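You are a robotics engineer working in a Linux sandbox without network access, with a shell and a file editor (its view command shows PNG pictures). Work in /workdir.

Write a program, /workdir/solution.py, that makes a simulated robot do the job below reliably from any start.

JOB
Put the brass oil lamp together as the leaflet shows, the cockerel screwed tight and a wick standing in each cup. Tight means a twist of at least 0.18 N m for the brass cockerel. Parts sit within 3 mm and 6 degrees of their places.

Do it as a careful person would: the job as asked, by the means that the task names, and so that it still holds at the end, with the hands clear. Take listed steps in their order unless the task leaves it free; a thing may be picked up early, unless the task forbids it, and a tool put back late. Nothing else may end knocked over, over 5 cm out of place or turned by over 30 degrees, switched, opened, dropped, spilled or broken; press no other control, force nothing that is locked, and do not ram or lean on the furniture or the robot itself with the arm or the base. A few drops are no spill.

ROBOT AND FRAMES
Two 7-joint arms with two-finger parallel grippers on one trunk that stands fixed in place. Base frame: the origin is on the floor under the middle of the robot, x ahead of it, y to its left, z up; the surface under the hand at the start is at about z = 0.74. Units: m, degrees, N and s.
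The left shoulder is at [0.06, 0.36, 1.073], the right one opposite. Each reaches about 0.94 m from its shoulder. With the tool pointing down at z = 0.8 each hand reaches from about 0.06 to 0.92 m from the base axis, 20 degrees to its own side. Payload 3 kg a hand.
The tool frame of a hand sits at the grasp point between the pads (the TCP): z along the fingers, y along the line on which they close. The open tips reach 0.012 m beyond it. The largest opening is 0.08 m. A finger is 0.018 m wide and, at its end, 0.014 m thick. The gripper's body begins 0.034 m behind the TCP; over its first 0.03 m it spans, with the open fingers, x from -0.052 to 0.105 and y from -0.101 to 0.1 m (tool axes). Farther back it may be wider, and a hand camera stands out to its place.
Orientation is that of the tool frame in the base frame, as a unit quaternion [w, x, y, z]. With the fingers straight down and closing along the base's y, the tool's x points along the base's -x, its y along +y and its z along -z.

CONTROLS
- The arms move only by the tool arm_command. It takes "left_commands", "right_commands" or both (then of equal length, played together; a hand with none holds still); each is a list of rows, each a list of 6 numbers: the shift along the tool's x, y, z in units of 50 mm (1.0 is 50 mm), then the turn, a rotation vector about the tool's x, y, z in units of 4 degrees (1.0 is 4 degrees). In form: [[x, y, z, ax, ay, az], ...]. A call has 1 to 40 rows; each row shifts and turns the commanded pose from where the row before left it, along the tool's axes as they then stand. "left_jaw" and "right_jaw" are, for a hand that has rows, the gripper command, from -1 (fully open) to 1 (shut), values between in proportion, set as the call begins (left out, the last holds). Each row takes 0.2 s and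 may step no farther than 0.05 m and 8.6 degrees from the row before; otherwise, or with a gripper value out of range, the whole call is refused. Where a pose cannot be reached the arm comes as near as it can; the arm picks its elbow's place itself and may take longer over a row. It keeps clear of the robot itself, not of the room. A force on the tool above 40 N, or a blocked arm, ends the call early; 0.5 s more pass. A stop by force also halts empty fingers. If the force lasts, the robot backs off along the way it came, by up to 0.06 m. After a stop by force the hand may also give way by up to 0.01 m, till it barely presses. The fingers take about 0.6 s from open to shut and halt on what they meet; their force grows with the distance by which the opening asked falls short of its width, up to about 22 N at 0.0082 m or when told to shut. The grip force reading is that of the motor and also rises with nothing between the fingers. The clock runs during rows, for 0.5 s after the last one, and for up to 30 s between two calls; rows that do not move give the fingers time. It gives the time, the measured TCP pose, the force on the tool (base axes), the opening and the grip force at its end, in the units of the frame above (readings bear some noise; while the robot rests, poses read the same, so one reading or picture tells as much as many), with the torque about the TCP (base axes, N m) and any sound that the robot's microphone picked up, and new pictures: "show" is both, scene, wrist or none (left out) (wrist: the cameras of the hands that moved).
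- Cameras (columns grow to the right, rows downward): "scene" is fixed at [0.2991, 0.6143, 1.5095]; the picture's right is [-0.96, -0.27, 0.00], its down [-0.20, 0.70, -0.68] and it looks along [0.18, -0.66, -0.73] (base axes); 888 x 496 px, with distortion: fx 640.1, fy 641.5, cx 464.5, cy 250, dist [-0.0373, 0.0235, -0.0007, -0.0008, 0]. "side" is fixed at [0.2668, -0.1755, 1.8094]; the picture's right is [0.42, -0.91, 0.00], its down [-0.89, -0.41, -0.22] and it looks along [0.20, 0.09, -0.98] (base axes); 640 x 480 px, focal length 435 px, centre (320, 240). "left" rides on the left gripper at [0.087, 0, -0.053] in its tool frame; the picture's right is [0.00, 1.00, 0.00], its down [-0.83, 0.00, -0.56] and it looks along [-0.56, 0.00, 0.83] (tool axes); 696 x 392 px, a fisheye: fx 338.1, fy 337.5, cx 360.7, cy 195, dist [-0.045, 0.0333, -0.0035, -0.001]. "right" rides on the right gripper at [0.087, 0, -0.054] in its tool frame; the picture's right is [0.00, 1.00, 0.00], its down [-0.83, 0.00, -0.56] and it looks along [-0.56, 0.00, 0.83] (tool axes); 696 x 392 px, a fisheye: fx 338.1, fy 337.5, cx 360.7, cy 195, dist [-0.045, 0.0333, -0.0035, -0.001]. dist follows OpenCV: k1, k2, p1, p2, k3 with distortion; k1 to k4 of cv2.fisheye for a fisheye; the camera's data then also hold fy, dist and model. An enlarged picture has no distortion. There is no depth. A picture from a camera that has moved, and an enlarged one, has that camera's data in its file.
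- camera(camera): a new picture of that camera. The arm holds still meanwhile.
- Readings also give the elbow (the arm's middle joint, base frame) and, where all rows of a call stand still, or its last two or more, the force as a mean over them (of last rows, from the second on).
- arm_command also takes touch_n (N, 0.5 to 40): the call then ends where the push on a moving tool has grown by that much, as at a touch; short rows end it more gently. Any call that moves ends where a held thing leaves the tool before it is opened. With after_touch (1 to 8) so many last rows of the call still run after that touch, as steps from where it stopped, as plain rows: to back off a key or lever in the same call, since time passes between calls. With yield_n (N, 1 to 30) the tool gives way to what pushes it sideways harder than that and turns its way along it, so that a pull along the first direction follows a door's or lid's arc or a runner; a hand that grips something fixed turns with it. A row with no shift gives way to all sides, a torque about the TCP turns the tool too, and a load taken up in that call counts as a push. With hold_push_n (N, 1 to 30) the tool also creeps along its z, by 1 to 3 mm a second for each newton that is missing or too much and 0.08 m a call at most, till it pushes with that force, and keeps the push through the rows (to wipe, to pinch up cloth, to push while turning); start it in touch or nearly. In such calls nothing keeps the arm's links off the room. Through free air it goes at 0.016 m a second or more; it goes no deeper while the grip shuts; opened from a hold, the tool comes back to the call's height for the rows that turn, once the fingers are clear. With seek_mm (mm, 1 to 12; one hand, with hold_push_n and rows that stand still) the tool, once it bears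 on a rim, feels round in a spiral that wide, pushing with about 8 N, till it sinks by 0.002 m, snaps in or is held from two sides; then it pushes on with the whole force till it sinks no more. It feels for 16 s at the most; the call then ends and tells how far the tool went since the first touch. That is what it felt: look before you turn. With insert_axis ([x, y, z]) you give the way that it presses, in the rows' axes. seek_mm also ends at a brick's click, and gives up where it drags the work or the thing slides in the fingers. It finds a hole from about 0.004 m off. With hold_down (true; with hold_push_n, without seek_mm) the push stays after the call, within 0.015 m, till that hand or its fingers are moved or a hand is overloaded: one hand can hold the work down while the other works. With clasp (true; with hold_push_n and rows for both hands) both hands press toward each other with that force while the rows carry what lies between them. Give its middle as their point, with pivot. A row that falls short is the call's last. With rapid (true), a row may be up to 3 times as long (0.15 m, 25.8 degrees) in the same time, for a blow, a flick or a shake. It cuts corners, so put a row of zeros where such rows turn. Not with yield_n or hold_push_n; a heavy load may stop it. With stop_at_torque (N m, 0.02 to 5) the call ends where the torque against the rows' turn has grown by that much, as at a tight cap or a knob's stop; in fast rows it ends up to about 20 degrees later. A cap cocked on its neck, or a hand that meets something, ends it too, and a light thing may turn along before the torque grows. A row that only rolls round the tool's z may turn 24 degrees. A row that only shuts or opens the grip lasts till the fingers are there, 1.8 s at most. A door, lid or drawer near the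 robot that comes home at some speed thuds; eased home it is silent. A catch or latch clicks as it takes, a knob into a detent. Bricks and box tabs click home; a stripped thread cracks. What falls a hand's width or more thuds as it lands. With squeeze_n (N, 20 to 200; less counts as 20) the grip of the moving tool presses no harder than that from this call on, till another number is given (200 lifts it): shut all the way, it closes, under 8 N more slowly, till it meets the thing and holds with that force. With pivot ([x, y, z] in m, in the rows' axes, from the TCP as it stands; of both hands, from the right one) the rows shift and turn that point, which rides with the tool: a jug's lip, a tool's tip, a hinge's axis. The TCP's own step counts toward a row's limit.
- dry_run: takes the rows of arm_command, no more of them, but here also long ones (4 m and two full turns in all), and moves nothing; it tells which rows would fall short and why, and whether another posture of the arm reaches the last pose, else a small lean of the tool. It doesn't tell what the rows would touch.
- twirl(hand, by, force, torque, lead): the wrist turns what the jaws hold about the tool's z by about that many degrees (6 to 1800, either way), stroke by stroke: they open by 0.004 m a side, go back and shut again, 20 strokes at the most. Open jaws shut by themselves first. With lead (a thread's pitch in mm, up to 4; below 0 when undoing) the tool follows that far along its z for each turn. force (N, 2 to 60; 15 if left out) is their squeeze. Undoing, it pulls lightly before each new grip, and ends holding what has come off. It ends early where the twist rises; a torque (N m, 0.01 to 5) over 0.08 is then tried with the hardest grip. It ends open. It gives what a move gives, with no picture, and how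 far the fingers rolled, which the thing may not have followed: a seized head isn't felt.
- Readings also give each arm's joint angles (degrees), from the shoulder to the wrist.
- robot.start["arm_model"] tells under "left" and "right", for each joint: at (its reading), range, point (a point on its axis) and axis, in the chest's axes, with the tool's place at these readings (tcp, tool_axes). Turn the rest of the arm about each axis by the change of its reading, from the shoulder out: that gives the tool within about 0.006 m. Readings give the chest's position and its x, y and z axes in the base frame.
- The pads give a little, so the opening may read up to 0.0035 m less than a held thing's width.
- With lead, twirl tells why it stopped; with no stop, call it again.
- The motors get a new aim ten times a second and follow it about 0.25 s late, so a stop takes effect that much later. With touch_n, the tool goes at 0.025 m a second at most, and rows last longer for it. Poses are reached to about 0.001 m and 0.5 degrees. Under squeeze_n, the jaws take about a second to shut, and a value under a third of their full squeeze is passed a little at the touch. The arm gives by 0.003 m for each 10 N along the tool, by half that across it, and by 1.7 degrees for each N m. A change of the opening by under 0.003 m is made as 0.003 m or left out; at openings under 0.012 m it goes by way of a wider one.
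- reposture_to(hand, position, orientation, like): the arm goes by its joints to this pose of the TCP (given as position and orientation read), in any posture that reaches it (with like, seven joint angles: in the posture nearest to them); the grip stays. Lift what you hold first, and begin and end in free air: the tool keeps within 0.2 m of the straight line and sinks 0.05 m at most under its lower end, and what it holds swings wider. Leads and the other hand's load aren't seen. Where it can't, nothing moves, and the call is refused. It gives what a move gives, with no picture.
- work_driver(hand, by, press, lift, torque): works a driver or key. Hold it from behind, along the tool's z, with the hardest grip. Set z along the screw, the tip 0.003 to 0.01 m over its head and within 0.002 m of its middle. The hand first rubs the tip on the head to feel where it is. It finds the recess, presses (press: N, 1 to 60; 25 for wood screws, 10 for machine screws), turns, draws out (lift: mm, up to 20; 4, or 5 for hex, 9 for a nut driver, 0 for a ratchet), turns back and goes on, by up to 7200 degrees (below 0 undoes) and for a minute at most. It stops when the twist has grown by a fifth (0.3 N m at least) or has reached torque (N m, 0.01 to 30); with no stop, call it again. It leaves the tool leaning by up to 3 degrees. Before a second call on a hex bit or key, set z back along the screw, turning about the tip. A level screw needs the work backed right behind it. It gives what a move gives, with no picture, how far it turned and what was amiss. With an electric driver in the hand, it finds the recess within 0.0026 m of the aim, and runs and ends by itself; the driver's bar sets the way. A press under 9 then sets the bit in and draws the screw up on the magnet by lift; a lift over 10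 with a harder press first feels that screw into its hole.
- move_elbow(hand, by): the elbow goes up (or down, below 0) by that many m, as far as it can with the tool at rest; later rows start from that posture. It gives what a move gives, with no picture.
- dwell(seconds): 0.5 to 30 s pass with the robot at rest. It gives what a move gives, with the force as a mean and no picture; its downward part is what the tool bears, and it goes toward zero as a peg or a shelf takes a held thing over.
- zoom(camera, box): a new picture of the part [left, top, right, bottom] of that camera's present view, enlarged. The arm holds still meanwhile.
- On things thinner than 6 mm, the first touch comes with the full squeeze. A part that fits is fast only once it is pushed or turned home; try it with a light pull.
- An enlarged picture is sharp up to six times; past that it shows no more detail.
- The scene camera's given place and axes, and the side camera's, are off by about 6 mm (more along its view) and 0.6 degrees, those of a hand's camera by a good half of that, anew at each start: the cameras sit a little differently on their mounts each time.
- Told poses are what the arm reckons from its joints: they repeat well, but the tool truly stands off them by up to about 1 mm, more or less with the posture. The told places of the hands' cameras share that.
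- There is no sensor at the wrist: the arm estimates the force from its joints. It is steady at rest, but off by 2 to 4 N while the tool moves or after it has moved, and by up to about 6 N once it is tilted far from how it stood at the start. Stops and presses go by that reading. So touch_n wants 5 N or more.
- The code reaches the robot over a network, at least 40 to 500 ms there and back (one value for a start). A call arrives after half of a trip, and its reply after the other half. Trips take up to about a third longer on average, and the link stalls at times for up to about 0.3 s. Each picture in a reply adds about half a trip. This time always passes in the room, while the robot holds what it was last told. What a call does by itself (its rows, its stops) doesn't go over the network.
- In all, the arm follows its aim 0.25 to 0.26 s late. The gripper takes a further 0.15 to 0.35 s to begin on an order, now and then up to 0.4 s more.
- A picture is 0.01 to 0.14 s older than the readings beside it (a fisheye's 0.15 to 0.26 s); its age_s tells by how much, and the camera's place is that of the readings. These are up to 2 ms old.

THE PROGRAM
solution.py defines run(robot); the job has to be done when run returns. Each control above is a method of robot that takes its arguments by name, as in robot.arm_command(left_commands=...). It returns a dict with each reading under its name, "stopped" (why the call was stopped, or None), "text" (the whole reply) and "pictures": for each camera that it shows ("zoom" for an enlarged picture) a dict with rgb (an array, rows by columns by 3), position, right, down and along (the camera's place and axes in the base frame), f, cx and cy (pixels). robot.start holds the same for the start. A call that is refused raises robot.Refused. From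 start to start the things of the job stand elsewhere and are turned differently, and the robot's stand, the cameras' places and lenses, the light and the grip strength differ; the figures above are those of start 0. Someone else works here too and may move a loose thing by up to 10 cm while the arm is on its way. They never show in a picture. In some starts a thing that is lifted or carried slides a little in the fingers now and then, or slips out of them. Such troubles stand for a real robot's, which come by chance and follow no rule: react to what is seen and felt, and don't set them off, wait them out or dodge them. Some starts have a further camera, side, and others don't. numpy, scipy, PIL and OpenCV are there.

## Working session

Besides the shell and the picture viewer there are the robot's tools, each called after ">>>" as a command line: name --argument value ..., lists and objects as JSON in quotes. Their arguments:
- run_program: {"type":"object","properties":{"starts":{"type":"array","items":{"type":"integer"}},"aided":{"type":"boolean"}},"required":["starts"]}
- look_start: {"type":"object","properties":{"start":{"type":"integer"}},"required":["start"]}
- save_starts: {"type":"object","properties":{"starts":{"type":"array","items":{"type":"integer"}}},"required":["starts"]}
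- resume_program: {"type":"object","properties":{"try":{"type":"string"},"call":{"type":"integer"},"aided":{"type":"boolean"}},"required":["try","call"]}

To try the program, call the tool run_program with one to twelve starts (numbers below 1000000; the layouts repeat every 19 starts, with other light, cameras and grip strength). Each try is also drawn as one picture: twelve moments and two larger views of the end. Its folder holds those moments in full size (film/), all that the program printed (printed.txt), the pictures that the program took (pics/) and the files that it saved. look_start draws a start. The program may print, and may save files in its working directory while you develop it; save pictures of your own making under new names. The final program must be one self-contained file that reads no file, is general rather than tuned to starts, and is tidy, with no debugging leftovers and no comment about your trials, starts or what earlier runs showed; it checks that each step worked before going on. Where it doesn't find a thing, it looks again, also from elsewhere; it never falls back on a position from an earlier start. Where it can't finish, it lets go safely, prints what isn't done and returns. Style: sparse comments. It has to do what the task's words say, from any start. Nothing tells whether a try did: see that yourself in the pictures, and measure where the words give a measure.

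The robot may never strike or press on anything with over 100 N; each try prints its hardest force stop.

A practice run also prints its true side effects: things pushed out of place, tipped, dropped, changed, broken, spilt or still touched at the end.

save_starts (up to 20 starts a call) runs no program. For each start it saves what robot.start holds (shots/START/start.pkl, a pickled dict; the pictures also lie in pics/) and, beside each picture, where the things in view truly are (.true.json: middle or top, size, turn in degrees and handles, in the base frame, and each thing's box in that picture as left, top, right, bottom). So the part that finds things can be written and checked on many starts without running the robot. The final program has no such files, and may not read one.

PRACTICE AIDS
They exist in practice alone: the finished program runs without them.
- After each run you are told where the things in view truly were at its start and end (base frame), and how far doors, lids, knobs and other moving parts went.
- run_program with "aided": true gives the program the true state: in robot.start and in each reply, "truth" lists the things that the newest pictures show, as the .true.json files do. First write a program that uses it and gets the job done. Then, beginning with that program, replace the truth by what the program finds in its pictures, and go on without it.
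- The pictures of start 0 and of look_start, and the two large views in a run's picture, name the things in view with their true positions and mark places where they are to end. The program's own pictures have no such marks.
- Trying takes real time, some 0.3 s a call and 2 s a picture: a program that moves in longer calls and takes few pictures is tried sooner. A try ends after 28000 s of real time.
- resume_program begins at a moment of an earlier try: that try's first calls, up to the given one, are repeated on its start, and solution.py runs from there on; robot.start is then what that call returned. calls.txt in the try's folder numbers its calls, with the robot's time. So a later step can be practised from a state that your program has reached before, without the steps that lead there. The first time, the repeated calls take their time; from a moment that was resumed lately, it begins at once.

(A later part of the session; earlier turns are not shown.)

```bash
cd /workdir; cat src/d_survey.py src/e_hand.py src/f_arms.py
```

```text
# ---------------------------------------------------------------- survey

COUNT = {"foot": 1, "bulbous stem": 1, "crown": 1, "ribbed stem": 1, "cockerel": 1, "cup": 5, "wick": 5}
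RADIUS = {"foot": 0.066, "bulbous stem": 0.022, "crown": 0.082, "ribbed stem": 0.0135, "cockerel": 0.024,
          "cup": 0.022, "wick": 0.009}
HEIGHT = {"foot": 0.182, "bulbous stem": 0.056, "crown": 0.022, "ribbed stem": 0.042, "cockerel": 0.068,
          "cup": 0.022, "wick": 0.034}
SYMMETRY = {"crown": 72, "cockerel": 180}
UPRIGHT = frame()


def corners_of(shape):
    return np.vstack([carry(pose, facet) for piece, pose in shape for facet in piece.facets])


def settled(kind, turned):
    """The part, turned like that, standing on the plane z = 0 with its middle over the origin."""
    lowest = corners_of(placed(SHAPES[kind], turned))[:, 2].min()
    return shifted(turned, (*(-turned[:2, 2] * HEIGHT[kind] / 2), -lowest))


# The ways in which a part can lie after a fall, its top tipped toward x.
FALLEN = {kind: [settled(kind, frame(y=tip, z=spin)) for tip, spin in ways] for kind, ways in {
    "bulbous stem": [(105, 0), (75, 0), (180, 0)], "crown": [(180, 0)], "ribbed stem": [(90, 0)],
    "cockerel": [(102, 90), (102, -90), (79, 180), (90, 0), (169, 180)], "cup": [(180, 0), (44, 0), (18, 0)],
    "wick": [(108, 0), (90, 0)]}.items()}


@dataclass(eq=False)
class Part:
    kind: str
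    pose: np.ndarray
    rest: np.ndarray = field(default_factory=lambda: UPRIGHT)
    strength: float = 1.0

    @property
    def shape(self):
        return placed(SHAPES[self.kind], self.pose @ self.rest)

    @property
    def fallen(self):
        return lean(self.rest) > 1

    @property
    def lying(self):
        return 1 < lean(self.rest) < 179

    @property
    def radius(self):
        return max(RADIUS[self.kind], HEIGHT[self.kind] / 2 * self.lying)

    @property
    def headings(self):
        """The turns that it takes to tell the part's own."""
        if self.lying or self.kind == "cockerel":
            return range(-80, 100 if self.kind == "ribbed stem" else 280, 20)
        return range(0, 72, 6) if self.kind == "crown" else None


def lying_at(kind, pose, strength=1.0):
    base = frame((*carry(pose, HEIGHT[kind] / 2 * UP)[:2], TABLE), z=bearing(pose[:, 2]))
    return Part(kind, base, inv(base) @ pose, strength)


def disc(radius):
    return cv2.getStructuringElement(cv2.MORPH_ELLIPSE, (2 * radius + 1,) * 2)


def silhouette(view, shape, border=6):
    """The shape's mask in the picture and the pixel at which that mask begins."""
    sizes = np.cumsum([len(facet) for piece, _ in shape for facet in piece.facets])
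    pixels = np.clip(view.pixels(corners_of(shape)), -300, 1000)
    origin = np.floor(pixels.min(0)).astype(int) - border
    mask = np.zeros((pixels.max(0) - origin + border + 1).astype(int)[::-1], np.uint8)
    for facet in np.split(np.round((pixels - origin) * 8).astype(np.int32), sizes[:-1]):
        cv2.fillConvexPoly(mask, cv2.convexHull(facet), 1, shift=3)
    return mask, origin


def window(image, origin, size):
    shift = np.float32([[1, 0, -origin[0]], [0, 1, -origin[1]]])
    return cv2.warpAffine(image, shift, (int(size[0]), int(size[1])), flags=cv2.INTER_NEAREST)


def painted(view, shape):
    mask, origin = silhouette(view, shape)
    return window(mask, -origin, view.rgb.shape[1::-1])


class Overview:
    """A wide picture sorted into table wood, brass and white; `blind` is where known things stand in the way."""

    def __init__(self, view):
        self.view = view
        logs = np.log(cv2.GaussianBlur(view.rgb.astype(np.float32), (0, 0), 0.7) + 6)
        tones = np.dstack([logs[..., 1] - logs[..., 2], logs[..., 0] - logs[..., 1], logs[..., 1]])
        brown = (tones[..., 0] > 0.05) & (tones[..., 0] < 0.45) & (tones[..., 1] > 0.2) & (tones[..., 1] < 0.6)
        yellow, red, bright = np.moveaxis(tones - np.median(tones[brown] if brown.any() else tones[0], 0), 2, 0)
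        brass = ((yellow > 0.4) & (red > -0.45)) | ((yellow > -0.02) & (view.rgb[..., 0] > 240) & (red < 0))
        brass = cv2.morphologyEx(np.uint8(brass), cv2.MORPH_CLOSE, disc(1))
        self.brass = np.uint8(ndimage.binary_fill_holes(brass))
        self.white = np.uint8((bright > 0.42) & (red < -0.13) & (yellow < 0.05)) & ~self.brass
        yellow, red = (cv2.GaussianBlur(tone, (0, 0), 1.2) for tone in (yellow, red))
        self.wood = np.uint8((np.abs(yellow) < 0.3) & (red > -0.16) & (red < 0.3) & (bright < 0.6))
        self.blind = np.uint8(view.rgb.max(2) < 8)

    def ignore(self, shape):
        self.blind |= cv2.dilate(painted(self.view, shape), disc(4))
        for mask in (self.brass, self.white, self.wood):
            mask &= ~self.blind

    def bare_table(self):
        """Wood that joins up with the open table; the inside of a vessel's rim may have the same colour."""
        wood = cv2.erode(self.wood, disc(3))
        rims = cv2.dilate(1 - (self.wood | cv2.dilate(self.brass | self.blind, disc(3))), disc(2))
        for rim in cv2.findContours(rims, cv2.RETR_LIST, cv2.CHAIN_APPROX_SIMPLE)[0]:
            if max(cv2.boundingRect(rim)[2:]) < 100:
                cv2.fillConvexPoly(wood, cv2.convexHull(rim), 0)
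        _, labels, boxes, _ = cv2.connectedComponentsWithStats(wood, connectivity=4)
        return cv2.dilate(np.uint8((boxes[labels, 4] > 4000) & (labels > 0)), disc(2))

    def sees(self, point):
        pixel = self.view.pixels(point)
        return bool(self.view.shows(pixel, 15)) and not self.blind[int(pixel[1]), int(pixel[0])]

    def sightings(self, model):
        """Where the outline of a part that rests like the model matches a patch of its colour."""
        mask = self.white if model.kind == "wick" else self.brass
        shape = model.shape[:1] if model.kind == "foot" else model.shape
        _, _, boxes, middles = cv2.connectedComponentsWithStats(mask)
        found = []
        for box, middle in zip(boxes[1:], middles[1:]):
            spot = self.view.on_level(middle, TABLE + 0.015)[0]
            if box[4] < 25 or not 0.2 < spot[0] < 1.05 or abs(spot[1]) > 0.6:
                continue
            for heading in model.headings or [0]:
                pose = frame((*spot[:2], TABLE), z=heading)
                inside, origin = silhouette(self.view, placed(shape, pose))
                if not 0.3 < box[4] / inside.sum() < (30 if model.fallen else 8):
                    break
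                around = cv2.dilate(inside, disc(4)) - cv2.dilate(inside, disc(1))
                corner, size = box[:2] - 14, np.maximum(box[2:4] + 28, np.array(inside.shape[::-1]) + 14)
                filled, spilt, wood = (
                    cv2.matchTemplate(np.float32(window(image, corner, size)), np.float32(stencil / stencil.sum()),
                                      cv2.TM_CCORR) for image, stencil in ((mask, inside), (mask, around),
                                                                           (self.wood, around)))
                score = filled - spilt - np.maximum(0.5 - wood, 0) * 1.5
                for peak in np.argwhere((score == cv2.dilate(score, disc(5))) & (score > 0.4))[:8]:
                    at = self.view.on_level(self.view.pixels(spot) + corner + peak[::-1] - origin, spot[2])[0]
                    found.append(Part(model.kind, shifted(pose, at - spot), model.rest, float(score[tuple(peak)])))
        return strongest(found, lambda a, b: apart(a.pose, b.pose) < 0.015)


def strongest(parts, clash, counts=None):
    kept = []
    for part in sorted(parts, key=lambda p: -p.strength):
        enough = counts is not None and sum(other.kind == part.kind for other in kept) >= counts.get(part.kind, 0)
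        if not enough and not any(clash(part, other) for other in kept):
            kept.append(part)
    return kept


def agreed(overviews, kind, rest=UPRIGHT):
    """Sightings merged over the pictures, and weighed by how many of those that could show them do."""
    seen = [overview.sightings(Part(kind, frame(), rest)) for overview in overviews]
    found = []
    for part in itertools.chain(*seen):
        same = [next((p for p in sightings if apart(p.pose, part.pose) < 0.016), None) for sightings in seen]
        missed = sum(p is None and o.sees(part.pose[:3, 3] + 0.015 * UP) for p, o in zip(same, overviews))
        same = [p for p in same if p]
        scores = np.array([p.strength for p in same])
        pose = same[np.argmax(scores)].pose.copy()
        pose[:3, 3] = np.average([p.pose[:3, 3] for p in same], 0, (scores - 0.35) ** 3)
        found.append(Part(kind, pose, rest, np.sort([0.4, 0.4, *scores])[-3:].mean() - 0.015 * missed))
    return found


def overlap(a, b):
    return apart(a.pose, b.pose) < 0.8 * (RADIUS[a.kind] + RADIUS[b.kind])


class Surroundings:
    """The table top, and what else stands there: whatever no picture shows to be empty space over bare table."""
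    CELL, CORNER, SIZE = 0.005, np.array([0.1, -0.75, TABLE]), (210, 300)
    LEVELS = np.r_[0:0.15:0.01, 0.15:0.28:0.02]

    def __init__(self, overviews, parts):
        ground = np.insert(np.moveaxis(np.indices(self.SIZE), 0, 2), 2, 0, axis=2) * self.CELL + self.CORNER
        cells = ground + self.LEVELS[:, None, None, None] * UP
        bare, other = [], []
        for overview in overviews:
            pixels, table = overview.view.pixels(cells), overview.bare_table()
            bare.append(sample(table, pixels) > 0)
            other.append(sample(1 - (table | cv2.dilate(overview.brass, disc(3)) | overview.blind), pixels) > 0)
        empty = np.any(bare, 0)
        own = np.any([norm(ground - p.pose[:3, 3], axis=2) < p.radius + 0.012 for p in parts], 0)
        self.table = own | (np.sum(bare, 0)[0] >= np.maximum(np.sum(other, 0)[0], 1))
        front = np.percentile(self.table.argmax(0)[self.table.any(0)], 60)
        beyond = (np.arange(self.SIZE[0]) > front + 4)[:, None]
        solid = ~own & np.any(other, 0)[0] & np.logical_and.accumulate(~empty)
        hiding = 0
        for overview, seen in zip(overviews, other):
            eye = overview.view.pose[:3, 3]
            behind = eye + (cells - eye) * ((TABLE - eye[2]) / np.minimum(cells[..., 2:] - eye[2], -0.01))
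            hiding = hiding + (seen & (sample(np.uint8(self.table), self.cell_of(behind)[..., 1::-1]) > 0))
        raised = (hiding >= 2) & (np.sum(other, 0) >= 3) & ~empty & ~own & (self.LEVELS < 0.15)[:, None, None]
        solid, raised = (ndimage.binary_opening(v & beyond, np.ones((1, 3, 3))) for v in (solid, raised))
        solid |= ndimage.binary_dilation(raised, disc(2)[None]) & ~own
        self.heights = ndimage.grey_closing((solid * (self.LEVELS + 0.005)[:, None, None]).max(0), 5)
        # The tall things are leaflets, whose sheets lean back from their front edges.
        tall = ndimage.binary_dilation(self.heights > 0.19, iterations=10, mask=self.heights > 0.06)
        depth = ndimage.maximum_filter1d(np.cumsum(tall, 0), 15, axis=1) * self.CELL
        self.heights = np.where(tall, np.minimum(self.heights, 0.015 + depth / np.tan(np.radians(19))), self.heights)
        filled = self.heights[::2, ::2, None] > np.arange(0, 0.28, 2 * self.CELL)
        skin = filled & ~ndimage.binary_erosion(filled, np.ones((3, 3, 3)), border_value=1)
        self.points = np.argwhere(skin) * 2 * self.CELL + self.CORNER + self.CELL * UP

    def cell_of(self, points):
        return (points - self.CORNER) / self.CELL

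    def way_out(self, point):
        """The level direction away from what stands close by the point; zero in the open."""
        cells = np.argwhere(self.heights > 0) - self.cell_of(point)[:2]
        return unit(np.r_[-cells[norm(cells, axis=1) < 0.06 / self.CELL].sum(0), 0])

    def table_share(self, point, radius):
        row, col = np.round(self.cell_of(point)[:2]).astype(int)
        half = int(radius / self.CELL) + 1
        patch = window(np.uint8(self.table), (col - half, row - half), (2 * half + 1,) * 2)
        return patch[disc(half) > 0].mean()


# ---------------------------------------------------------------- the hand and arm

FLIP = frame(y=180)
SIDE = {"left": 1, "right": -1}
SHOULDER = {hand: np.array([0.06, 0.36 * side, 1.073]) for hand, side in SIDE.items()}
UPPER_ARM, FOREARM, WRIST_OFFSET, HAND_LENGTH = 0.327, 0.393, 0.088, 0.207
STRETCH = (0.20, 0.712)
ROLL_MIDDLE, ROLL_HALF = -45, 164

# Ranges of x, y and z in the tool's axes (mm); a finger's y counts from its pad.
FINGER_BLOCKS = [((-9, 9), (0, 14.5), (-6, 12)), ((-10, 10), (4, 20), (-15, -6)), ((-11, 11), (10, 27), (-34, -15))]
HAND_BLOCKS = [
    ((-21, 21), (-102, 102), (-46, -33)), ((-31, 31), (-102, 102), (-115, -46)), ((-53, -30), (-17, 17), (-82, -43)),
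    ((26, 92), (-14, 14), (-99, -68)), ((83, 99), (-14, 14), (-85, -48)), ((73, 106), (-14, 14), (-80, -55)),
    ((95, 113), (-14, 14), (-76, -62)), ((-72, 46), (-70, 70), (-160, -115)), ((-48, 48), (-48, 48), (-260, -160))]


def tool_at(point, yaw, tilt=0.0):
    """Fingers down; the camera is on the side away from `yaw`, and a positive tilt raises it."""
    return frame(point, z=yaw, y=tilt) @ FLIP


def yaw_of(tool):
    return bearing(tool[:, 1]) - 90


def drawn_back(tool, distance):
    return shifted(tool, -distance * tool[:3, 2])


def fingers(gap):
    """The fingers as a shape that hides things from the hand's camera."""
    one = [(Slab([(x[0], z[0]), (x[1], z[0]), (x[1], z[1]), (x[0], z[1])], y[1] - y[0]),
            frame((0, gap / 2 + sum(y) / 2000, 0))) for x, y, z in FINGER_BLOCKS]
    return one + placed(one, frame(z=180))


def off_hand(points, tool, gap, plenty):
    """How far the hand is from the nearest of the points, as a share of `plenty`."""
    blocks = np.array(HAND_BLOCKS + FINGER_BLOCKS) / 1000
    blocks[len(HAND_BLOCKS):, 1] += gap / 2
    x, y, z = carry(inv(tool), points).T
    local = np.array([x, np.abs(y), z])[:, (z < 0.012 + plenty) & (np.abs(y) < 0.102 + plenty) & (np.abs(x) < 0.14)]
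    over = np.maximum(np.maximum(blocks[..., :1] - local, local - blocks[..., 1:]), 0)
    return np.sqrt((over ** 2).sum(1).min(initial=plenty ** 2)) / plenty


def lowest(tool):
    """The height of the hand's lowest corner while its fingers close level."""
    corners = [corner for block in HAND_BLOCKS + FINGER_BLOCKS for corner in itertools.product(*block)]
    return carry(tool, np.array(corners) / 1000)[:, 2].min()


def off_line(points, start, end):
    points, way = np.atleast_2d(points) - start, end - start
    return norm(points - np.clip(points @ way / (way @ way + 1e-12), 0, 1)[:, None] * way, axis=1)


class Posture:
    """About how the arm stands with its tool at a pose and its elbow up."""

    def __init__(self, hand, tool):
        self.axis = tool[:3, 2]
        self.flange = tool[:3, 3] - HAND_LENGTH * self.axis
        self.elbow = SHOULDER[hand] + 0.1 * UP
        for _ in range(2):
            inward = self.elbow - self.flange
            self.inward = unit(inward - (inward @ self.axis) * self.axis)
            self.wrist = self.flange + WRIST_OFFSET * self.inward
            self.stretch = norm(self.wrist - SHOULDER[hand])
            line = (self.wrist - SHOULDER[hand]) / self.stretch
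            along = min((self.stretch ** 2 + UPPER_ARM ** 2 - FOREARM ** 2) / (2 * self.stretch), UPPER_ARM)
            rise = 0.7 * np.sqrt(max(UPPER_ARM ** 2 - along ** 2, 0))
            self.elbow = SHOULDER[hand] + along * line + rise * unit(UP - line[2] * line)
        self.bend = bearing((self.elbow - self.wrist) @ np.c_[-self.axis, self.inward])
        roll = SIDE[hand] * bearing(self.inward @ tool[:3, :2])
        roll = ROLL_MIDDLE + wrap(roll - ROLL_MIDDLE)
        self.roll_spare = ROLL_HALF - abs(roll - ROLL_MIDDLE)
        self.outward = bearing(line)
        about = self.outward + SIDE[hand] * roll
        self.yaw = about + wrap(yaw_of(tool) - about)

    def clearance(self, points):
        across = 0.06 * np.cross(self.axis, self.inward)
        links = (self.flange, self.wrist), (self.wrist - across, self.wrist + across), (self.wrist, self.elbow)
        return min(off_line(points, *link).min(initial=1.0) for link in links) - 0.07


# ---------------------------------------------------------------- moving and looking

TRAVEL, LOOKOUT = 1.07, 1.045
PARKED = {hand: tool_at((0.33, 0.56 * side, 1.10), 0) for hand, side in SIDE.items()}
EASY_JOINTS = [0, 0, 0, 120, 0, 60, 0]
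STILL = [0.0] * 6


class Setback(Exception):
    """A step did not go as planned."""


def overhead(hand, tool):
    """The tool at travelling height, drawn toward the shoulder as far as the arm needs."""
    high = shifted(tool, max(TRAVEL - tool[2, 3], 0) * UP)
    posture = Posture(hand, high)
    return shifted(high, 1.05 * min(STRETCH[1] - 0.03 - posture.stretch, 0) * toward(posture.outward))


def leg(hand, start, end):
    """Poses a row apart from start to end, turning the way round that the wrist allows."""
    turn = Posture(hand, end).yaw - Posture(hand, start).yaw
    rest = Rotation.from_matrix((inv(start) @ frame(z=-turn) @ end)[:3, :3]).as_rotvec()
    way = end[:3, 3] - start[:3, 3]
    count = int(max(norm(way) / 0.045, np.hypot(turn, np.degrees(norm(rest))) / 7.8)) + 1
    poses = []
    for share in np.arange(1, count + 1) / count:
        poses.append(frame(z=turn * share) @ start @ twist([0, 0, 0, *(rest * share)]))
        poses[-1][:3, 3] = start[:3, 3] + way * share
    return poses


def route(hand, start, end):
    across = leg(hand, overhead(hand, start), overhead(hand, end))
    return [overhead(hand, pose) for pose in (start, *across[4:-2:5], end)] + [end]


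def rows_through(poses):
    steps = [inv(a) @ b for a, b in zip(poses, poses[1:])]
    return [np.r_[step[:3, 3] / 0.05, Rotation.from_matrix(step[:3, :3]).as_rotvec(degrees=True) / 4].tolist()
            for step in steps]


class Arms:
    def __init__(self, robot):
        self.robot, self.now = robot, robot.start
        self.mount = {hand: np.zeros(6) for hand in HANDS}
        self.camera = {}
        self.loads = {}  # by hand: the part that it carries, in the tool's frame

    def tool(self, hand):
        pose = frame(self.now[f"{hand}_position"])
        pose[:3, :3] = Rotation.from_quat(np.roll(self.now[f"{hand}_orientation"], -1)).as_matrix()
        return pose

    def gap(self, hand):
        return self.now[f"{hand}_finger_gap"]

    def torque(self, hand):
        return self.now[f"{hand}_moment"][2]

    def in_the_way(self, hand):
        """What of its own the hand's camera sees."""
        load = self.loads.get(hand)
        return placed(fingers(self.gap(hand)) + (load.shape if load else []), self.tool(hand))

    def play(self, rows, gap=None, **options):
        """Plays each hand's rows and lets the arms settle; False if something stopped them."""
        count = max(map(len, rows.values())) + 1
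        if gap is not None:
            options.update({f"{hand}_jaw": float(np.clip(1 - gap / 0.04, -1, 1)) for hand in rows})
        for first in range(0, count, 40):
            self.now = self.robot.arm_command(**options, **{
                f"{hand}_commands": (own + [STILL] * count)[:count][first:first + 40] for hand, own in rows.items()})
            if self.now["stopped"]:
                return False
        return True

    def rows(self, hand, stops):
        poses = [self.tool(hand)]
        for stop in stops:
            poses += leg(hand, poses[-1], stop)
        return rows_through(poses)

    def reach(self, hand, *stops, within=0.002, touch=7):
        """Goes slowly through the stops; False if it ends short of the last, at a touch or at the arm's limit."""
        untouched = self.play({hand: self.rows(hand, stops)}, touch_n=touch)
        return mismatch(self.tool(hand), stops[-1])[0] < (0.006 if untouched else within)

    def go(self, hand, *stops, **options):
        if not self.play({hand: self.rows(hand, stops)}, **options):
            raise Setback(self.now["stopped"])
        if not alike(self.tool(hand), stops[-1], 0.012, 4):
            raise Setback(f"the {hand} arm fell short")

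    def go_both(self, ends):
        if not self.play({hand: self.rows(hand, route(hand, self.tool(hand), end)) for hand, end in ends.items()}):
            raise Setback(self.now["stopped"])

    def jaws(self, hand, gap):
        self.play({hand: []}, gap)

    def park(self, hand):
        if apart(self.tool(hand), PARKED[hand]) > 0.02:
            self.go(hand, *route(hand, self.tool(hand), PARKED[hand]))

    def make_way(self, hand):
        self.park(HANDS[hand == "left"])

    def travel(self, hand, end, gap=None):
        self.make_way(hand)
        self.go(hand, *route(hand, self.tool(hand), end)[:-1], gap=gap)
        sideways = toward(Posture(hand, self.tool(hand)).outward + 90)
        if abs((self.now[f"{hand}_elbow"] - SHOULDER[hand]) @ sideways) > 0.06:
            self.now = self.robot.move_elbow(hand=hand, by=0.3)
        self.go(hand, end)

    def reaches(self, hand, stops):
        poses = [self.tool(hand), *route(hand, self.tool(hand), stops[0]), *stops[1:]]
        return "fall short" not in self.robot.dry_run(**{f"{hand}_commands": rows_through(poses)})["text"]

    def unwind(self, hand):
        """Gives an arm that has run into a joint's end an easy posture, high over the table."""
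        x, y = self.tool(hand)[:2, 3]
        end = overhead(hand, tool_at((x, y, TRAVEL + 0.08), bearing(self.tool(hand)[:3, 3] - SHOULDER[hand])))
        self.now = self.robot.reposture_to(hand=hand, position=end[:3, 3].tolist(), like=EASY_JOINTS,
                                           orientation=np.roll(Rotation.from_matrix(end[:3, :3]).as_quat(), 1).tolist())

    def look(self, hand):
        self.now = self.now | self.robot.camera(camera=hand)
        view = View(self.now["pictures"][hand], self.mount[hand])
        self.camera[hand] = view, inv(self.tool(hand)) @ view.told
        return view

    def eye(self, hand, tool):
        return tool @ self.camera[hand][1] @ twist(self.mount[hand])

    def zoom(self, hand, shape, margin):
        view, points = self.camera[hand][0], corners_of(shape)
        points = np.vstack([points + margin * toward(side) for side in range(0, 360, 90)])
        pixels = view.lens(carry(inv(self.eye(hand, self.tool(hand))), points))
        size = np.array(view.rgb.shape[1::-1])
        low, high = np.clip([pixels.min(0) - 6, pixels.max(0) + 6], 0, size)
        half = np.clip((high - low).max() / 2, 58, size[1] / 2 - 1)
        middle = np.clip((low + high) / 2, half, size - half)
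        box = [int(v) for v in (*(middle - half), *(middle + half))]
        self.now = self.now | self.robot.zoom(camera=hand, box=box)
        return View(self.now["pictures"]["zoom"], self.mount[hand])

    def viewpoints(self, hand, point, tilts):
        """Poses high over the table from which the hand's camera faces the point, in the order of their roll."""
        poses = {}
        for yaw, tilt in itertools.product(range(0, 360, 15), tilts):
            tool = tool_at(LOOKOUT * UP, yaw, tilt)
            way, eye = self.eye(hand, tool)[:3, 2:].T
            tool = shifted(tool, point - eye - way * (point - eye)[2] / way[2])
            posture = Posture(hand, tool)
            if posture.roll_spare > 20 and STRETCH[0] + 0.06 < posture.stretch < STRETCH[1] - 0.025:
                poses.setdefault(yaw, tool)
        return sorted(poses.values(), key=lambda tool: Posture(hand, tool).yaw)
```

```bash
cd /workdir; cat src/g_plan.py
```

```text
# ---------------------------------------------------------------- planning

STACK = {"foot": 0.0, "bulbous stem": 0.050, "crown": 0.106, "ribbed stem": 0.128, "cockerel": 0.170}
PLACES = [(kind, frame(height * UP)) for kind, height in STACK.items()] + [
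    (kind, shifted(ring, height * UP)) for kind, height in (("cup", 0.105), ("wick", 0.116)) for ring in RINGS]
FOOT, CROWN, RIBS, COCKEREL = (list(STACK).index(kind) for kind in ("foot", "crown", "ribbed stem", "cockerel"))
ROD_TIP = TABLE + HEIGHT["foot"]
ROD_GRIP_FLOOR = ROD_TIP - 0.031

# Where along its axis a part is taken, and how wide it is there.
HOLD = {"foot": (0.157, 0.008), "bulbous stem": (0.0545, 0.0265), "crown": (0.020, 0.0265),
        "ribbed stem": (0.033, 0.0265), "cockerel": (0.050, 0.008), "cup": (0.019, 0.0428), "wick": (0.032, 0.005)}
FALLEN_HOLD = {"bulbous stem": (0.024, 0.043), "ribbed stem": (0.029, 0.0265), "cockerel": (0.012, 0.0295),
               "cup": (0.0185, 0.0428), "wick": (0.0128, 0.0165)}
EDGE_HOLD = (0.044, 0.008)
FALLEN_TILTS = [(50, 0), (-32, 180), (-26, 180), (38, 0), (0, 0), (0, 180), (24, 0), (24, 180), (44, 180)]
LEAST_EASE, FAIR_EASE = 0.1, 0.45
RIGHTS_ITSELF = 29
OVER_TABLE, OVER_ARMS = 0.0012, 0.008
ALL_ROUND = range(0, 360, 15)


def grips_on(kind, tilts):
    """Poses of the tool in the frame of a part that stands."""
    yaws = (0, 24, 48) if kind == "crown" else (0,)
    return [tool_at(HOLD[kind][0] * UP, yaw, tilt) for tilt in tilts for yaw in yaws]


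# Cups and wicks go in with the hand leaning off the cockerel.
FITTING_GRIPS = {kind: grips_on(kind, [0]) for kind in STACK} | {
    "cup": grips_on("cup", (-18, -24, -29)), "wick": grips_on("wick", (-24, -18, -30))}


def hold_on(part):
    if part.kind == "cockerel" and abs(part.rest[2, 0]) > 0.85:
        return EDGE_HOLD
    return (FALLEN_HOLD if part.fallen else HOLD).get(part.kind, HOLD[part.kind])


def opening_for(part):
    return hold_on(part)[1] + (0.022 if part.fallen or part.kind in ("foot", "cockerel") else 0.016)


def off_table(part, tools, opening):
    """Those of the tool's poses about a loose part that leave it free, raised as the table requires, as grips."""
    skin = skin_of(placed(SHAPES[part.kind], part.rest))
    tools = [shifted(tool, max(OVER_TABLE - lowest(tool), 0) * UP) for tool in tools]
    return [inv(part.rest) @ tool for tool in tools if off_hand(skin, tool, opening, 0.002) >= 1]


def any_grips(part):
    """All proper grips on a loose part. On a fallen one, those that lean farthest toward its top come first."""
    if not part.fallen and part.kind == "crown":
        return [shifted(tool, max(OVER_ARMS - lowest(tool), 0) * UP) for tool in grips_on("crown", (0, -14, -24, 30))]
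    if not part.fallen:
        return grips_on(part.kind, [0, -18, 18, -28, 32, 44] + [54, 62] * (part.kind == "wick"))
    if part.kind not in FALLEN_HOLD:
        return []
    point = carry(part.rest, hold_on(part)[0] * UP)
    tools = [drawn_back(tool_at(point, yaw, tilt), 0.004) for tilt, yaw in FALLEN_TILTS]
    return off_table(part, tools, opening_for(part))


def rough_grips(part, opening):
    """Grips from all sides that may turn the part, but are good for drawing it along."""
    height = 0.006 if part.fallen else HOLD[part.kind][0]
    tools = [tool_at(height * UP, yaw, tilt) for tilt in (0, 25, -20, -31, 46, 58) for yaw in range(0, 360, 5)]
    return off_table(part, tools, opening)


def most_upright(kind, grip):
    """How a part in this grip rests when it is set as near upright as the table leaves room for the hand."""
    tips = sorted(np.radians(np.arange(-180, 180, 2)), key=abs)
    rests = (settled(kind, twist([0, 0, 0, *grip[:3, 1] * tip])) for tip in tips)
    return max(rests, key=lambda rest: min(lowest(rest @ grip), 2 * OVER_TABLE))


def bearer(place):
    return place - len(RINGS) if PLACES[place][0] == "wick" else CROWN


class Lamp:
    def __init__(self, pose):
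        self.pose, self.fitted, self.off_centre = pose, {FOOT}, set()
        self.beak, self.thread_left, self.tight = 0.0, 0.0, False

    def at(self, pose):
        twin = copy.copy(self)
        twin.pose = pose
        return twin

    def part(self, place):
        kind, own = PLACES[place]
        if place == COCKEREL:
            own = own @ frame(max(self.thread_left, 0) * UP, z=self.beak)
        return Part(kind, self.pose @ own)

    def shape(self, but=None):
        return [piece for place in self.fitted - {but} for piece in self.part(place).shape]

    def finished(self, but=()):
        """All that will stand there, with the cockerel facing every way."""
        parts = [self.part(place) for place in range(len(PLACES)) if place not in but]
        parts += [Part("cockerel", self.part(COCKEREL).pose @ frame(z=yaw)) for yaw in range(24, 360, 24)]
        return [piece for part in parts for piece in part.shape]

    def handle(self):
        """The part by which the lamp is carried, and the grips on it. Over the ribs only the rod's tip is bare."""
        top = self.part(COCKEREL if COCKEREL in self.fitted else FOOT)
        rise = 0.028 * (top.kind == "foot" and RIBS in self.fitted)
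        return top, [shifted(grip, rise * UP) for grip in grips_on(top.kind, (0, 15, -15))]

    def open_places(self):
        """The places of the leaflet's next step."""
        waiting = [place for place in range(len(PLACES)) if place not in self.fitted]
        return [place for place in waiting if PLACES[place][0] == PLACES[waiting[0]][0]]


class Station:
    """Where a part is taken up or let go, the yaws that the tool may have against it there, and what stands near."""

    def __init__(self, part, room, things, yaws=None, sweep=0, place=None):
        self.part, self.sweep, self.place, self.opening = part, sweep, place, opening_for(part)
        self.yaws = yaws or range(0, 360, 360 if part.lying else SYMMETRY.get(part.kind, 15))
        at, things = part.pose[:3, 3], skin_of(things)
        self.skin, self.fixed = (points[(norm(points - at, axis=1) < 0.33) & (points[:, 2] > at[2] - 0.03)]
                                 for points in (thinned(things, 0.003), room.points))
        tall = np.vstack([things, room.points])
        self.tall = thinned(tall[(norm(tall - at, axis=1) < 0.5) & (tall[:, 2] > at[2] + 0.04)], 0.02)
        self.stances = {}

    def tool(self, grip, yaw):
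        return self.part.pose @ frame(z=yaw) @ self.part.rest @ grip

    def eases(self, hand, tool):
        hover, _ = approach(tool)
        for pose in (tool, drawn_back(hover, -0.045), hover, (hover + overhead(hand, hover)) / 2):
            posture = Posture(hand, pose)
            yield min(posture.roll_spare / 45, 0.65 + posture.bend / 40)
            yield min((STRETCH[1] - posture.stretch) / 0.03, (posture.stretch - STRETCH[0]) / 0.06)
            yield off_hand(self.skin, pose, self.opening, 0.015)
            yield off_hand(self.fixed, pose, self.opening, 0.025)
            yield posture.clearance(self.tall) / 0.03


def thinned(points, cell):
    return points[np.unique(np.floor(points / cell) @ (1e8, 1e4, 1), return_index=True)[1]]


def station_on(lamp, place, room):
    part = lamp.part(place)
    if part.kind not in STACK:
        things = lamp.finished(but=range(len(STACK) + place % len(RINGS), len(PLACES), len(RINGS)))
        return Station(part, room, things, range(135, 226, 15), place=place)
    part.pose[2, 3] = max(part.pose[2, 3], ROD_GRIP_FLOOR - HOLD[part.kind][0])
    if part.kind == "cockerel":
        return Station(part, room, [], ALL_ROUND, 180, place)
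    return Station(part, room, [], place=place)


def approach(tool):
    """The poses from which the hand looks at a station, and from which it goes straight down to it."""
    above = shifted(tool, 0.015 * UP)
    return drawn_back(above, 0.085), above


@dataclass
class Way:
    ease: float
    hand: str
    source: Station
    take: np.ndarray
    goal: Station
    leave: np.ndarray


class Planner:
    def __init__(self):
        self.room, self.barred = None, []

    def ease(self, hand, station, tool, floor=0.0):
        """The least reach and clearance on the way to the tool's pose; 1 is plenty, `floor` or less counts as 0."""
        if any(hand == other and alike(tool, pose, 0.012, 5) for other, pose in self.barred):
            return 0.0
        least = 1.0
        for value in station.eases(hand, tool):
            least = min(least, value)
            if least <= floor:
                return 0.0
        return least

    def stance(self, hand, station, grip):
        """The easiest pose of the tool at the station, with its ease."""
        key = hand, grip.tobytes()
        if key not in station.stances:
            best = 0.0, None
            if norm((station.part.pose[:3, 3] - SHOULDER[hand])[:2]) < 0.93:
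                for yaw in sorted(station.yaws, key=lambda y: -Posture(hand, station.tool(grip, y)).roll_spare):
                    floor = max(best[0], LEAST_EASE)
                    ease = 1.0
                    for back in range(0, station.sweep + 1, 45):
                        ease = ease and min(ease, self.ease(hand, station, station.tool(grip, yaw - back), floor))
                    if ease > best[0]:
                        best = ease, station.tool(grip, yaw)
                    if ease >= 1:
                        break
            station.stances[key] = best
        return station.stances[key]

    def access(self, station, grips):
        """For each hand, the ease of its best grip."""
        return [max((self.stance(hand, station, grip)[0] for grip in grips), default=0) for hand in HANDS]

    def way(self, source, goal, grips):
        ways = []
        for hand, (rank, grip) in itertools.product(HANDS, enumerate(grips)):
            first, take = self.stance(hand, source, grip)
            second, leave = self.stance(hand, goal, grip) if first else (0, None)
            if second:
                ease = (min(first, second) + 0.2 * max(first, second)) * 0.95 ** rank
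                ways.append(Way(ease, hand, source, take, goal, leave))
        return max(ways, key=lambda way: way.ease, default=None)

    def best_way(self, sources, goals):
        """The easiest of the ways that together serve the most goals."""
        ways = [[self.way(source, goal, FITTING_GRIPS[goal.part.kind]) for goal in goals] for source in sources]
        worth = np.array([[1 + way.ease if way else 0 for way in row] for row in ways])
        row, col = max(zip(*linear_sum_assignment(worth, maximize=True)), key=lambda pair: worth[pair])
        return ways[row][col]

    def lamp_at(self, lamp, point, wanted):
        """The lamp at the point, a crown yet to come turned for the best access; None without the wanted ease."""
        best = wanted, None
        for heading in [bearing(lamp.pose[:, 0])] if CROWN in lamp.fitted else range(0, 72, 12):
            site, eases = lamp.at(frame(point, z=heading)), []
            for place in sorted(range(COCKEREL, len(PLACES)), key=lambda p: -site.part(p).pose[0, 3]):
                eases.append(self.access(station_on(site, place, self.room), FITTING_GRIPS[PLACES[place][0]]))
                if max(eases[-1]) < wanted:
                    break
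            else:
                worth = min(map(max, eases)) + 0.2 * np.mean([sum(both) for both in eases])
                best = max(best, (worth, site), key=lambda pair: pair[0])
        return best[1]

    def spots(self, radius, step):
        """Points of the table with that much room about them."""
        grid = [np.array([x, y, TABLE]) for x in np.arange(0.3, 0.8, step) for y in np.arange(-0.42, 0.43, step)]
        return [spot for spot in grid if self.room.table_share(spot, radius) > 0.97]

    def clearance(self, start, end, height=0.0):
        """How far a stretch of line on the table keeps from what else stands there and is over that height."""
        points = self.room.points[self.room.points[:, 2] > TABLE + height]
        return off_line(points[:, :2], start[:2], end[:2]).min(initial=1.0)
```

```bash
cd /workdir; cat src/h_bench.py
```

```text
# ---------------------------------------------------------------- what stands where

# Left hand's x, y, yaw and tilt; the right hand mirrors it.
SURVEY = [(0.42, 0.45, -45, 10), (0.38, 0.19, 0, 15), (0.60, 0.19, 0, 15), (0.70, 0.45, -80, 10)]
SEEN, CLEARLY_SEEN, PLAINLY_SEEN = 0.38, 0.45, 0.6
SURE_FROM_AFAR = {"cockerel": 0.7}
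SURE_FROM_NEAR = {"wick": 0.68, "cup": 0.56}
ALLOWED_OFF = {"wick": 0.002, "cockerel": 0.008}
AS_IT_IS = range(0, 1, 8)


def standing(view, shape, pose, reach, screens=(), headings=None, depth_error=1e-5):
    """Fits an upright shape within `reach` of the pose, turned by about one of the headings (a range)."""
    step, turn = np.clip(reach / 10, 0.001, 0.0016), headings.step / 2 if headings else 0
    search = [span(reach, step)] * 2 + [span(1, 0.5) if turn else [0]]
    fits = [locate(view, shape, lambda x: shifted(pose, x[[0, 1, 3]]) @ frame(z=heading + turn * x[2]),
                   (reach, reach, 1, depth_error), search, screens, 800 * step) for heading in headings or [0]]
    best, score = max(fits, key=lambda fit: fit[1])
    return shifted(best, (pose - best)[2, 3] * UP), score


def leaning(view, part, screens, roll=0):
    """Fits a lying part anew, free to tip and roll since it may lean on something."""
    half = HEIGHT[part.kind] / 2 * UP
    middle, attitude = carry(part.rest, half), frame() @ part.rest
    attitude[:3, 3] = 0

    def pose_of(x):
        return part.pose @ frame(middle + x[2:5], z=x[5], y=x[0]) @ attitude @ frame(-half, z=roll + x[1])

    rolls = span(32, 8) if part.kind == "cockerel" else [0]
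    return lying_at(part.kind, *locate(view, SHAPES[part.kind], pose_of, (8, 10, 0.004, 0.004, 0.002, 5),
                                       [span(12, 4), rolls] + [span(0.004, 0.001)] * 2, screens))


def shows_sink(view, pose):
    match = Match(view, SINK, lambda _: inv(view.pose) @ pose @ frame(HEIGHT["ribbed stem"] * UP))
    return match.lay(None) and match.score(None) > SEEN


def any_way(view, part, reach, screens):
    """The best fit near the part; where it does not plainly rest as was thought, it may rest in any way."""
    fits = []
    for rest in [part.rest] + [rest for rest in (UPRIGHT, *FALLEN[part.kind]) if rest is not part.rest]:
        fit = Part(part.kind, frame(), rest)
        fit.pose, fit.strength = standing(view, fit.shape, part.pose, reach, screens, fit.headings, 0.003)
        fits.append(fit)
        if fit.strength > (0.65 if fit.kind in STACK else 0.8):
            return fit
    free = [leaning(view, fit, screens) for fit in fits if fit.lying]
    if part.kind == "cockerel":
        best = max(free, key=lambda fit: fit.strength)
        free += [leaning(view, best, screens, roll) for roll in range(60, 360, 60)]
    return max(fits + free, key=lambda fit: fit.strength + 0.05 * (fit in fits) + 0.07 * (fit is fits[0]))


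def spread_over(poses, count):
    return [poses[i] for i in np.unique(np.linspace(0, len(poses) - 1, count).round().astype(int))] if poses else []


class Bench:
    def __init__(self, arms):
        self.arms, self.lamp, self.loose = arms, Lamp(frame()), []
        self.planner = Planner()
        self.calibrated, self.doubted, self.surveys, self.mapped = set(), [], 0, False

    def survey(self):
        """Wide pictures of the table, from somewhat other places each time."""
        arms, shots = self.arms, []
        dx, dy, turn = np.array([0.04, 0.03, 20]) * np.sin(np.array([2.4, 0.9, 4.1]) * self.surveys)
        self.surveys += 1
        for x, y, yaw, tilt in SURVEY:
            arms.go_both({hand: tool_at((x + dx, side * (y + abs(dy)), 1.1), side * (yaw + turn), tilt)
                          for hand, side in SIDE.items()})
            shots += [(arms.look(hand), arms.in_the_way(hand)) for hand in HANDS]
        return shots

    def take_stock(self):
        overviews = []
        for _ in range(2):
            shots = self.survey()
            fresh = [Overview(view) for view, _ in shots]
            self.find_lamp(fresh)
            for overview, (_, own) in zip(fresh, shots):
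                overview.ignore(own)
                overview.ignore(self.lamp.shape())
            overviews += fresh
            self.find_loose(overviews)
            if not self.missing():
                break
        if not self.mapped:
            for overview, part in itertools.product(overviews, self.loose):
                overview.ignore(part.shape)
            self.planner.room = Surroundings(overviews, self.loose + [self.lamp.part(p) for p in self.lamp.fitted])
            self.mapped = not self.missing()

    def find_lamp(self, overviews):
        bases = agreed(overviews, "foot")
        if not bases:
            raise Setback("the foot is not in sight")
        self.lamp.pose[:3, 3] = max(bases, key=lambda base: base.strength).pose[:3, 3]
        if len(self.calibrated) == len(HANDS):
            self.sight_lamp()
        for hand in HANDS:
            if hand not in self.calibrated:
                self.calibrate(hand)

    def wanted(self):
        """How many of each kind should lie about."""
        used = [PLACES[place][0] for place in self.lamp.fitted]
        return {kind: count - used.count(kind) for kind, count in COUNT.items() if count > used.count(kind)}

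    def missing(self):
        found = [part.kind for part in self.loose]
        return [kind for kind, count in self.wanted().items() if found.count(kind) < count]

    def find_loose(self, overviews):
        """Books what plainly stands about. The rest may be hard to see, on the lamp after all, or fallen."""
        known = self.loose
        upright = [part for kind in self.wanted() for part in agreed(overviews, kind)]
        for part, old in itertools.product(upright, known):
            part.strength += 0.18 * (part.kind == old.kind and not old.fallen and apart(part.pose, old.pose) < 0.008)
        sure = [part for part in upright if part.strength > SURE_FROM_AFAR.get(part.kind, 0.78)]
        self.loose = strongest(sure, overlap, self.wanted())
        self.verify([part for part in upright if part.strength > 0.62] + known)
        self.recount()
        for overview, part in itertools.product(overviews, self.loose):
            overview.ignore(part.shape)
        self.verify([part for kind in self.missing() for rest in (UPRIGHT, *FALLEN[kind])
                     for part in agreed(overviews, kind, rest)])

    def verify(self, candidates):
        """Looks closely at the likeliest candidates; those on what was bare table come first."""
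        def new(part):
            return part.kind in self.missing() and not any(
                apart(part.pose, other.pose) < 0.012 if part.lying else overlap(part, other) for other in self.loose)

        def same(a, b):
            return a.kind == b.kind and overlap(a, b)

        for part in candidates:
            part.strength -= 0.1 * sum(same(part, other) for other in self.doubted)
            if self.mapped:
                part.strength -= 0.6 * (1 - self.planner.room.table_share(part.pose[:3, 3], 0.008))
        for part in itertools.islice(filter(new, strongest([p for p in candidates if p.strength > 0.35], same)), 6):
            looks = itertools.islice(self.tour(part.pose[:3, 3] + 0.01 * UP, (5, 20, -10)), 3)
            seen = next(filter(None, (self.close_look(hand, part, 0.02) for hand in looks)), None)
            if seen and new(seen):
                self.loose.append(seen)
            else:
                self.doubted.append(part)

    def recount(self):
        """Looks at the open places from two sides while parts for them are missing."""
        lamp, looks = self.lamp, self.tour(self.lamp.pose[:3, 3] + 0.12 * UP, (20, 10, -10))
        for _ in range(2):
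            places = [place for place in lamp.open_places() if PLACES[place][0] in self.missing()]
            if places and (hand := next(looks, None)):
                for place in places:
                    self.judge(place, self.examine(hand, place))

    def calibrate(self, hand):
        """Finds how the hand's camera sits on its mount, from the foot seen from all round."""
        arms, foot = self.arms, self.lamp.part(FOOT)
        shape, views, offsets = SHAPES["foot"], [], []
        for pose in spread_over(arms.viewpoints(hand, foot.pose[:3, 3] + 0.09 * UP, (10, -10, 25, 40)), 4):
            arms.travel(hand, pose)
            view = arms.zoom(hand, foot.shape, 0.02)
            seen, score = locate(view, shape, lambda x: shifted(foot.pose, x), (0.02, 0.02, 0.01),
                                 [span(0.018, 0.002)] * 2 + [span(0.006, 0.003)], blur_mm=1.5)
            if score > CLEARLY_SEEN:
                views.append(view)
                offsets.append((seen - foot.pose)[:3, 3])
        if len(views) < 3:
            raise Setback("the foot is not where it was seen")
        rows = np.vstack([np.c_[np.eye(3)[:, :2], -view.told[:3, :3]] for view in views])
        first = np.linalg.solve(rows.T @ rows + np.diag([0, 0, 0.01, 0.01, 0.01]), rows.T @ np.concatenate(offsets))
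        misses = np.concatenate(offsets) - rows @ first

        def placing(told, index):
            """x holds the foot's shift, the mount, and how far the arm stood off its told pose at each view."""
            return lambda x: inv(told @ twist(x[2:8])) @ shifted(foot.pose, (*x[:2], 0) + x[8 + 3 * index:][:3])

        x, _ = refine([Match(view, shape, placing(view.told, index)) for index, view in enumerate(views)],
                      [*first, 0, 0, 0, *misses], [0.02] * 2 + [0.005] * 3 + [0.008] * 3 + [0.0006] * len(misses),
                      (1.5, 1, 1, 0.7, 0.5, 0.4, 0.4, 0.4, 0.4))
        if np.abs(x[8:]).max() > 0.003:
            raise Setback("the foot has moved")
        self.lamp.pose[:2, 3] += x[:2]
        arms.mount[hand][:] = x[2:8]
        self.calibrated.add(hand)

    def tour(self, point, tilts):
        """Brings one hand after another to places from which it sees the point."""
        for hand in sorted(HANDS, key=lambda h: norm(point - SHOULDER[h])):
            poses = spread_over(self.arms.viewpoints(hand, point, tilts), 5)
            for pose in sorted(poses, key=lambda p: mismatch(p, self.arms.tool(hand))[1])[:3]:
                self.arms.travel(hand, pose)
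                yield hand

    def fit_lamp(self, hand, reach, headings):
        lamp = self.lamp
        view = self.arms.zoom(hand, lamp.shape(), reach)
        pose, score = standing(view, placed(lamp.shape(), inv(lamp.pose)), lamp.pose, reach,
                               self.arms.in_the_way(hand), headings if CROWN in lamp.fitted else None)
        if score > SEEN:
            lamp.pose = pose
        return score > SEEN

    def sight_lamp(self):
        for hand in self.tour(self.lamp.pose[:3, 3] + 0.1 * UP, (10, -10, 25)):
            if self.fit_lamp(hand, 0.016, range(-36, 36, 12)):
                return
        raise Setback("the lamp is not where it was seen")

    def around(self, hand, part):
        """What may hide some of a loose part from the hand's camera."""
        others = [piece for other in self.loose if other is not part for piece in other.shape]
        return others + self.arms.in_the_way(hand) + self.lamp.shape(but=FOOT if part.kind == "foot" else None)

    def close_look(self, hand, part, reach):
        """The loose part as the hand's camera shows it, or None."""
        view = self.arms.zoom(hand, part.shape, reach + 0.002)
        seen = any_way(view, part, reach, self.around(hand, part))
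        if seen.kind == "ribbed stem" and not seen.lying:
            seen.rest = settled(seen.kind, FLIP) if shows_sink(view, seen.pose) else UPRIGHT
        return seen if seen.strength > SURE_FROM_NEAR.get(part.kind, SEEN) else None

    def sight_loose(self, hand, part):
        seen = self.close_look(hand, part, 0.012)
        if seen is None:
            self.doubted.append(part)
            raise Setback(f"the {part.kind} is not where it was seen")
        return seen

    def still_there(self, hand, part):
        view = self.arms.zoom(hand, part.shape, 0.005)
        _, score = locate(view, placed(SHAPES[part.kind], part.rest), lambda x: shifted(part.pose, x), [0.002] * 3,
                          [span(0.002, 0.001)] * 3, self.around(hand, part))
        return score > SEEN

    def seat(self, hand, goal):
        """Where the origin of a part belongs at the station, by a close look at what is to bear it."""
        lamp = self.lamp
        if goal.part.kind in STACK:
            found = self.fit_lamp(hand, 0.005, AS_IT_IS)
        else:
            found = self.fit_bearer(hand, self.zoom_place(hand, goal.place), goal.place)
        if not found:
            raise Setback(f"the place for the {goal.part.kind} is not as it was seen")
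        return np.array([*lamp.part(goal.place).pose[:2, 3], goal.part.pose[2, 3]])

    def zoom_place(self, hand, place):
        part = self.lamp.part(place)
        cup = self.lamp.part(bearer(place)).shape if part.kind == "wick" else []
        return self.arms.zoom(hand, part.shape + cup, 0.007)

    def fit_bearer(self, hand, view, place):
        """Shifts the lamp's pose so that the ring or cup under the place lies as the picture shows it."""
        lamp, under = self.lamp, self.lamp.part(bearer(place))
        screens = lamp.shape(but=bearer(place)) + self.arms.in_the_way(hand)
        pose, score = standing(view, SHAPES[under.kind], under.pose, 0.006, screens)
        if score > CLEARLY_SEEN:
            lamp.pose = shifted(lamp.pose, (pose - under.pose)[:3, 3])
        return score > CLEARLY_SEEN

    def examine(self, hand, place):
        """The part at its place as the hand's camera shows it, or None."""
        view, kind = self.zoom_place(hand, place), PLACES[place][0]
        if kind == "wick" and not self.fit_bearer(hand, view, place):
            return None
        screens = self.lamp.shape(but=place) + self.arms.in_the_way(hand)
        headings = {CROWN: range(-36, 36, 12), COCKEREL: range(0, 360, 20)}.get(place)
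        reach = 0.012 if kind == "wick" else 0.008
        pose, score = standing(view, SHAPES[kind], self.lamp.part(place).pose, reach, screens, headings)
        return Part(kind, pose) if score > (SEEN if kind in STACK else PLAINLY_SEEN) else None

    def judge(self, place, seen):
        """Books the place as filled or not. A wick off the middle of its cup fills it, but is to be set right."""
        lamp = self.lamp
        lamp.fitted.discard(place)
        lamp.off_centre.discard(place)
        if seen is None:
            return False
        if apart(seen.pose, lamp.part(place).pose) > ALLOWED_OFF.get(seen.kind, 0.004):
            if seen.kind != "wick":
                return False
            lamp.off_centre.add(place)
        lamp.fitted.add(place)
        if place == CROWN:
            lamp.pose = shifted(seen.pose, -STACK["crown"] * UP)
        if place == COCKEREL:
            lamp.beak = bearing((inv(lamp.pose) @ seen.pose)[:, 0])
        return True

    def confirm(self, hand, place):
        """Checks a place, from elsewhere too if need be."""
        looks = itertools.chain([hand], self.tour(self.lamp.part(place).pose[:3, 3] + 0.02 * UP, (25, 10, -10)))
        if not self.judge(place, next(filter(None, (self.examine(hand, place) for hand in looks)), None)):
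            raise Setback(f"the {PLACES[place][0]} is not in its place")
```

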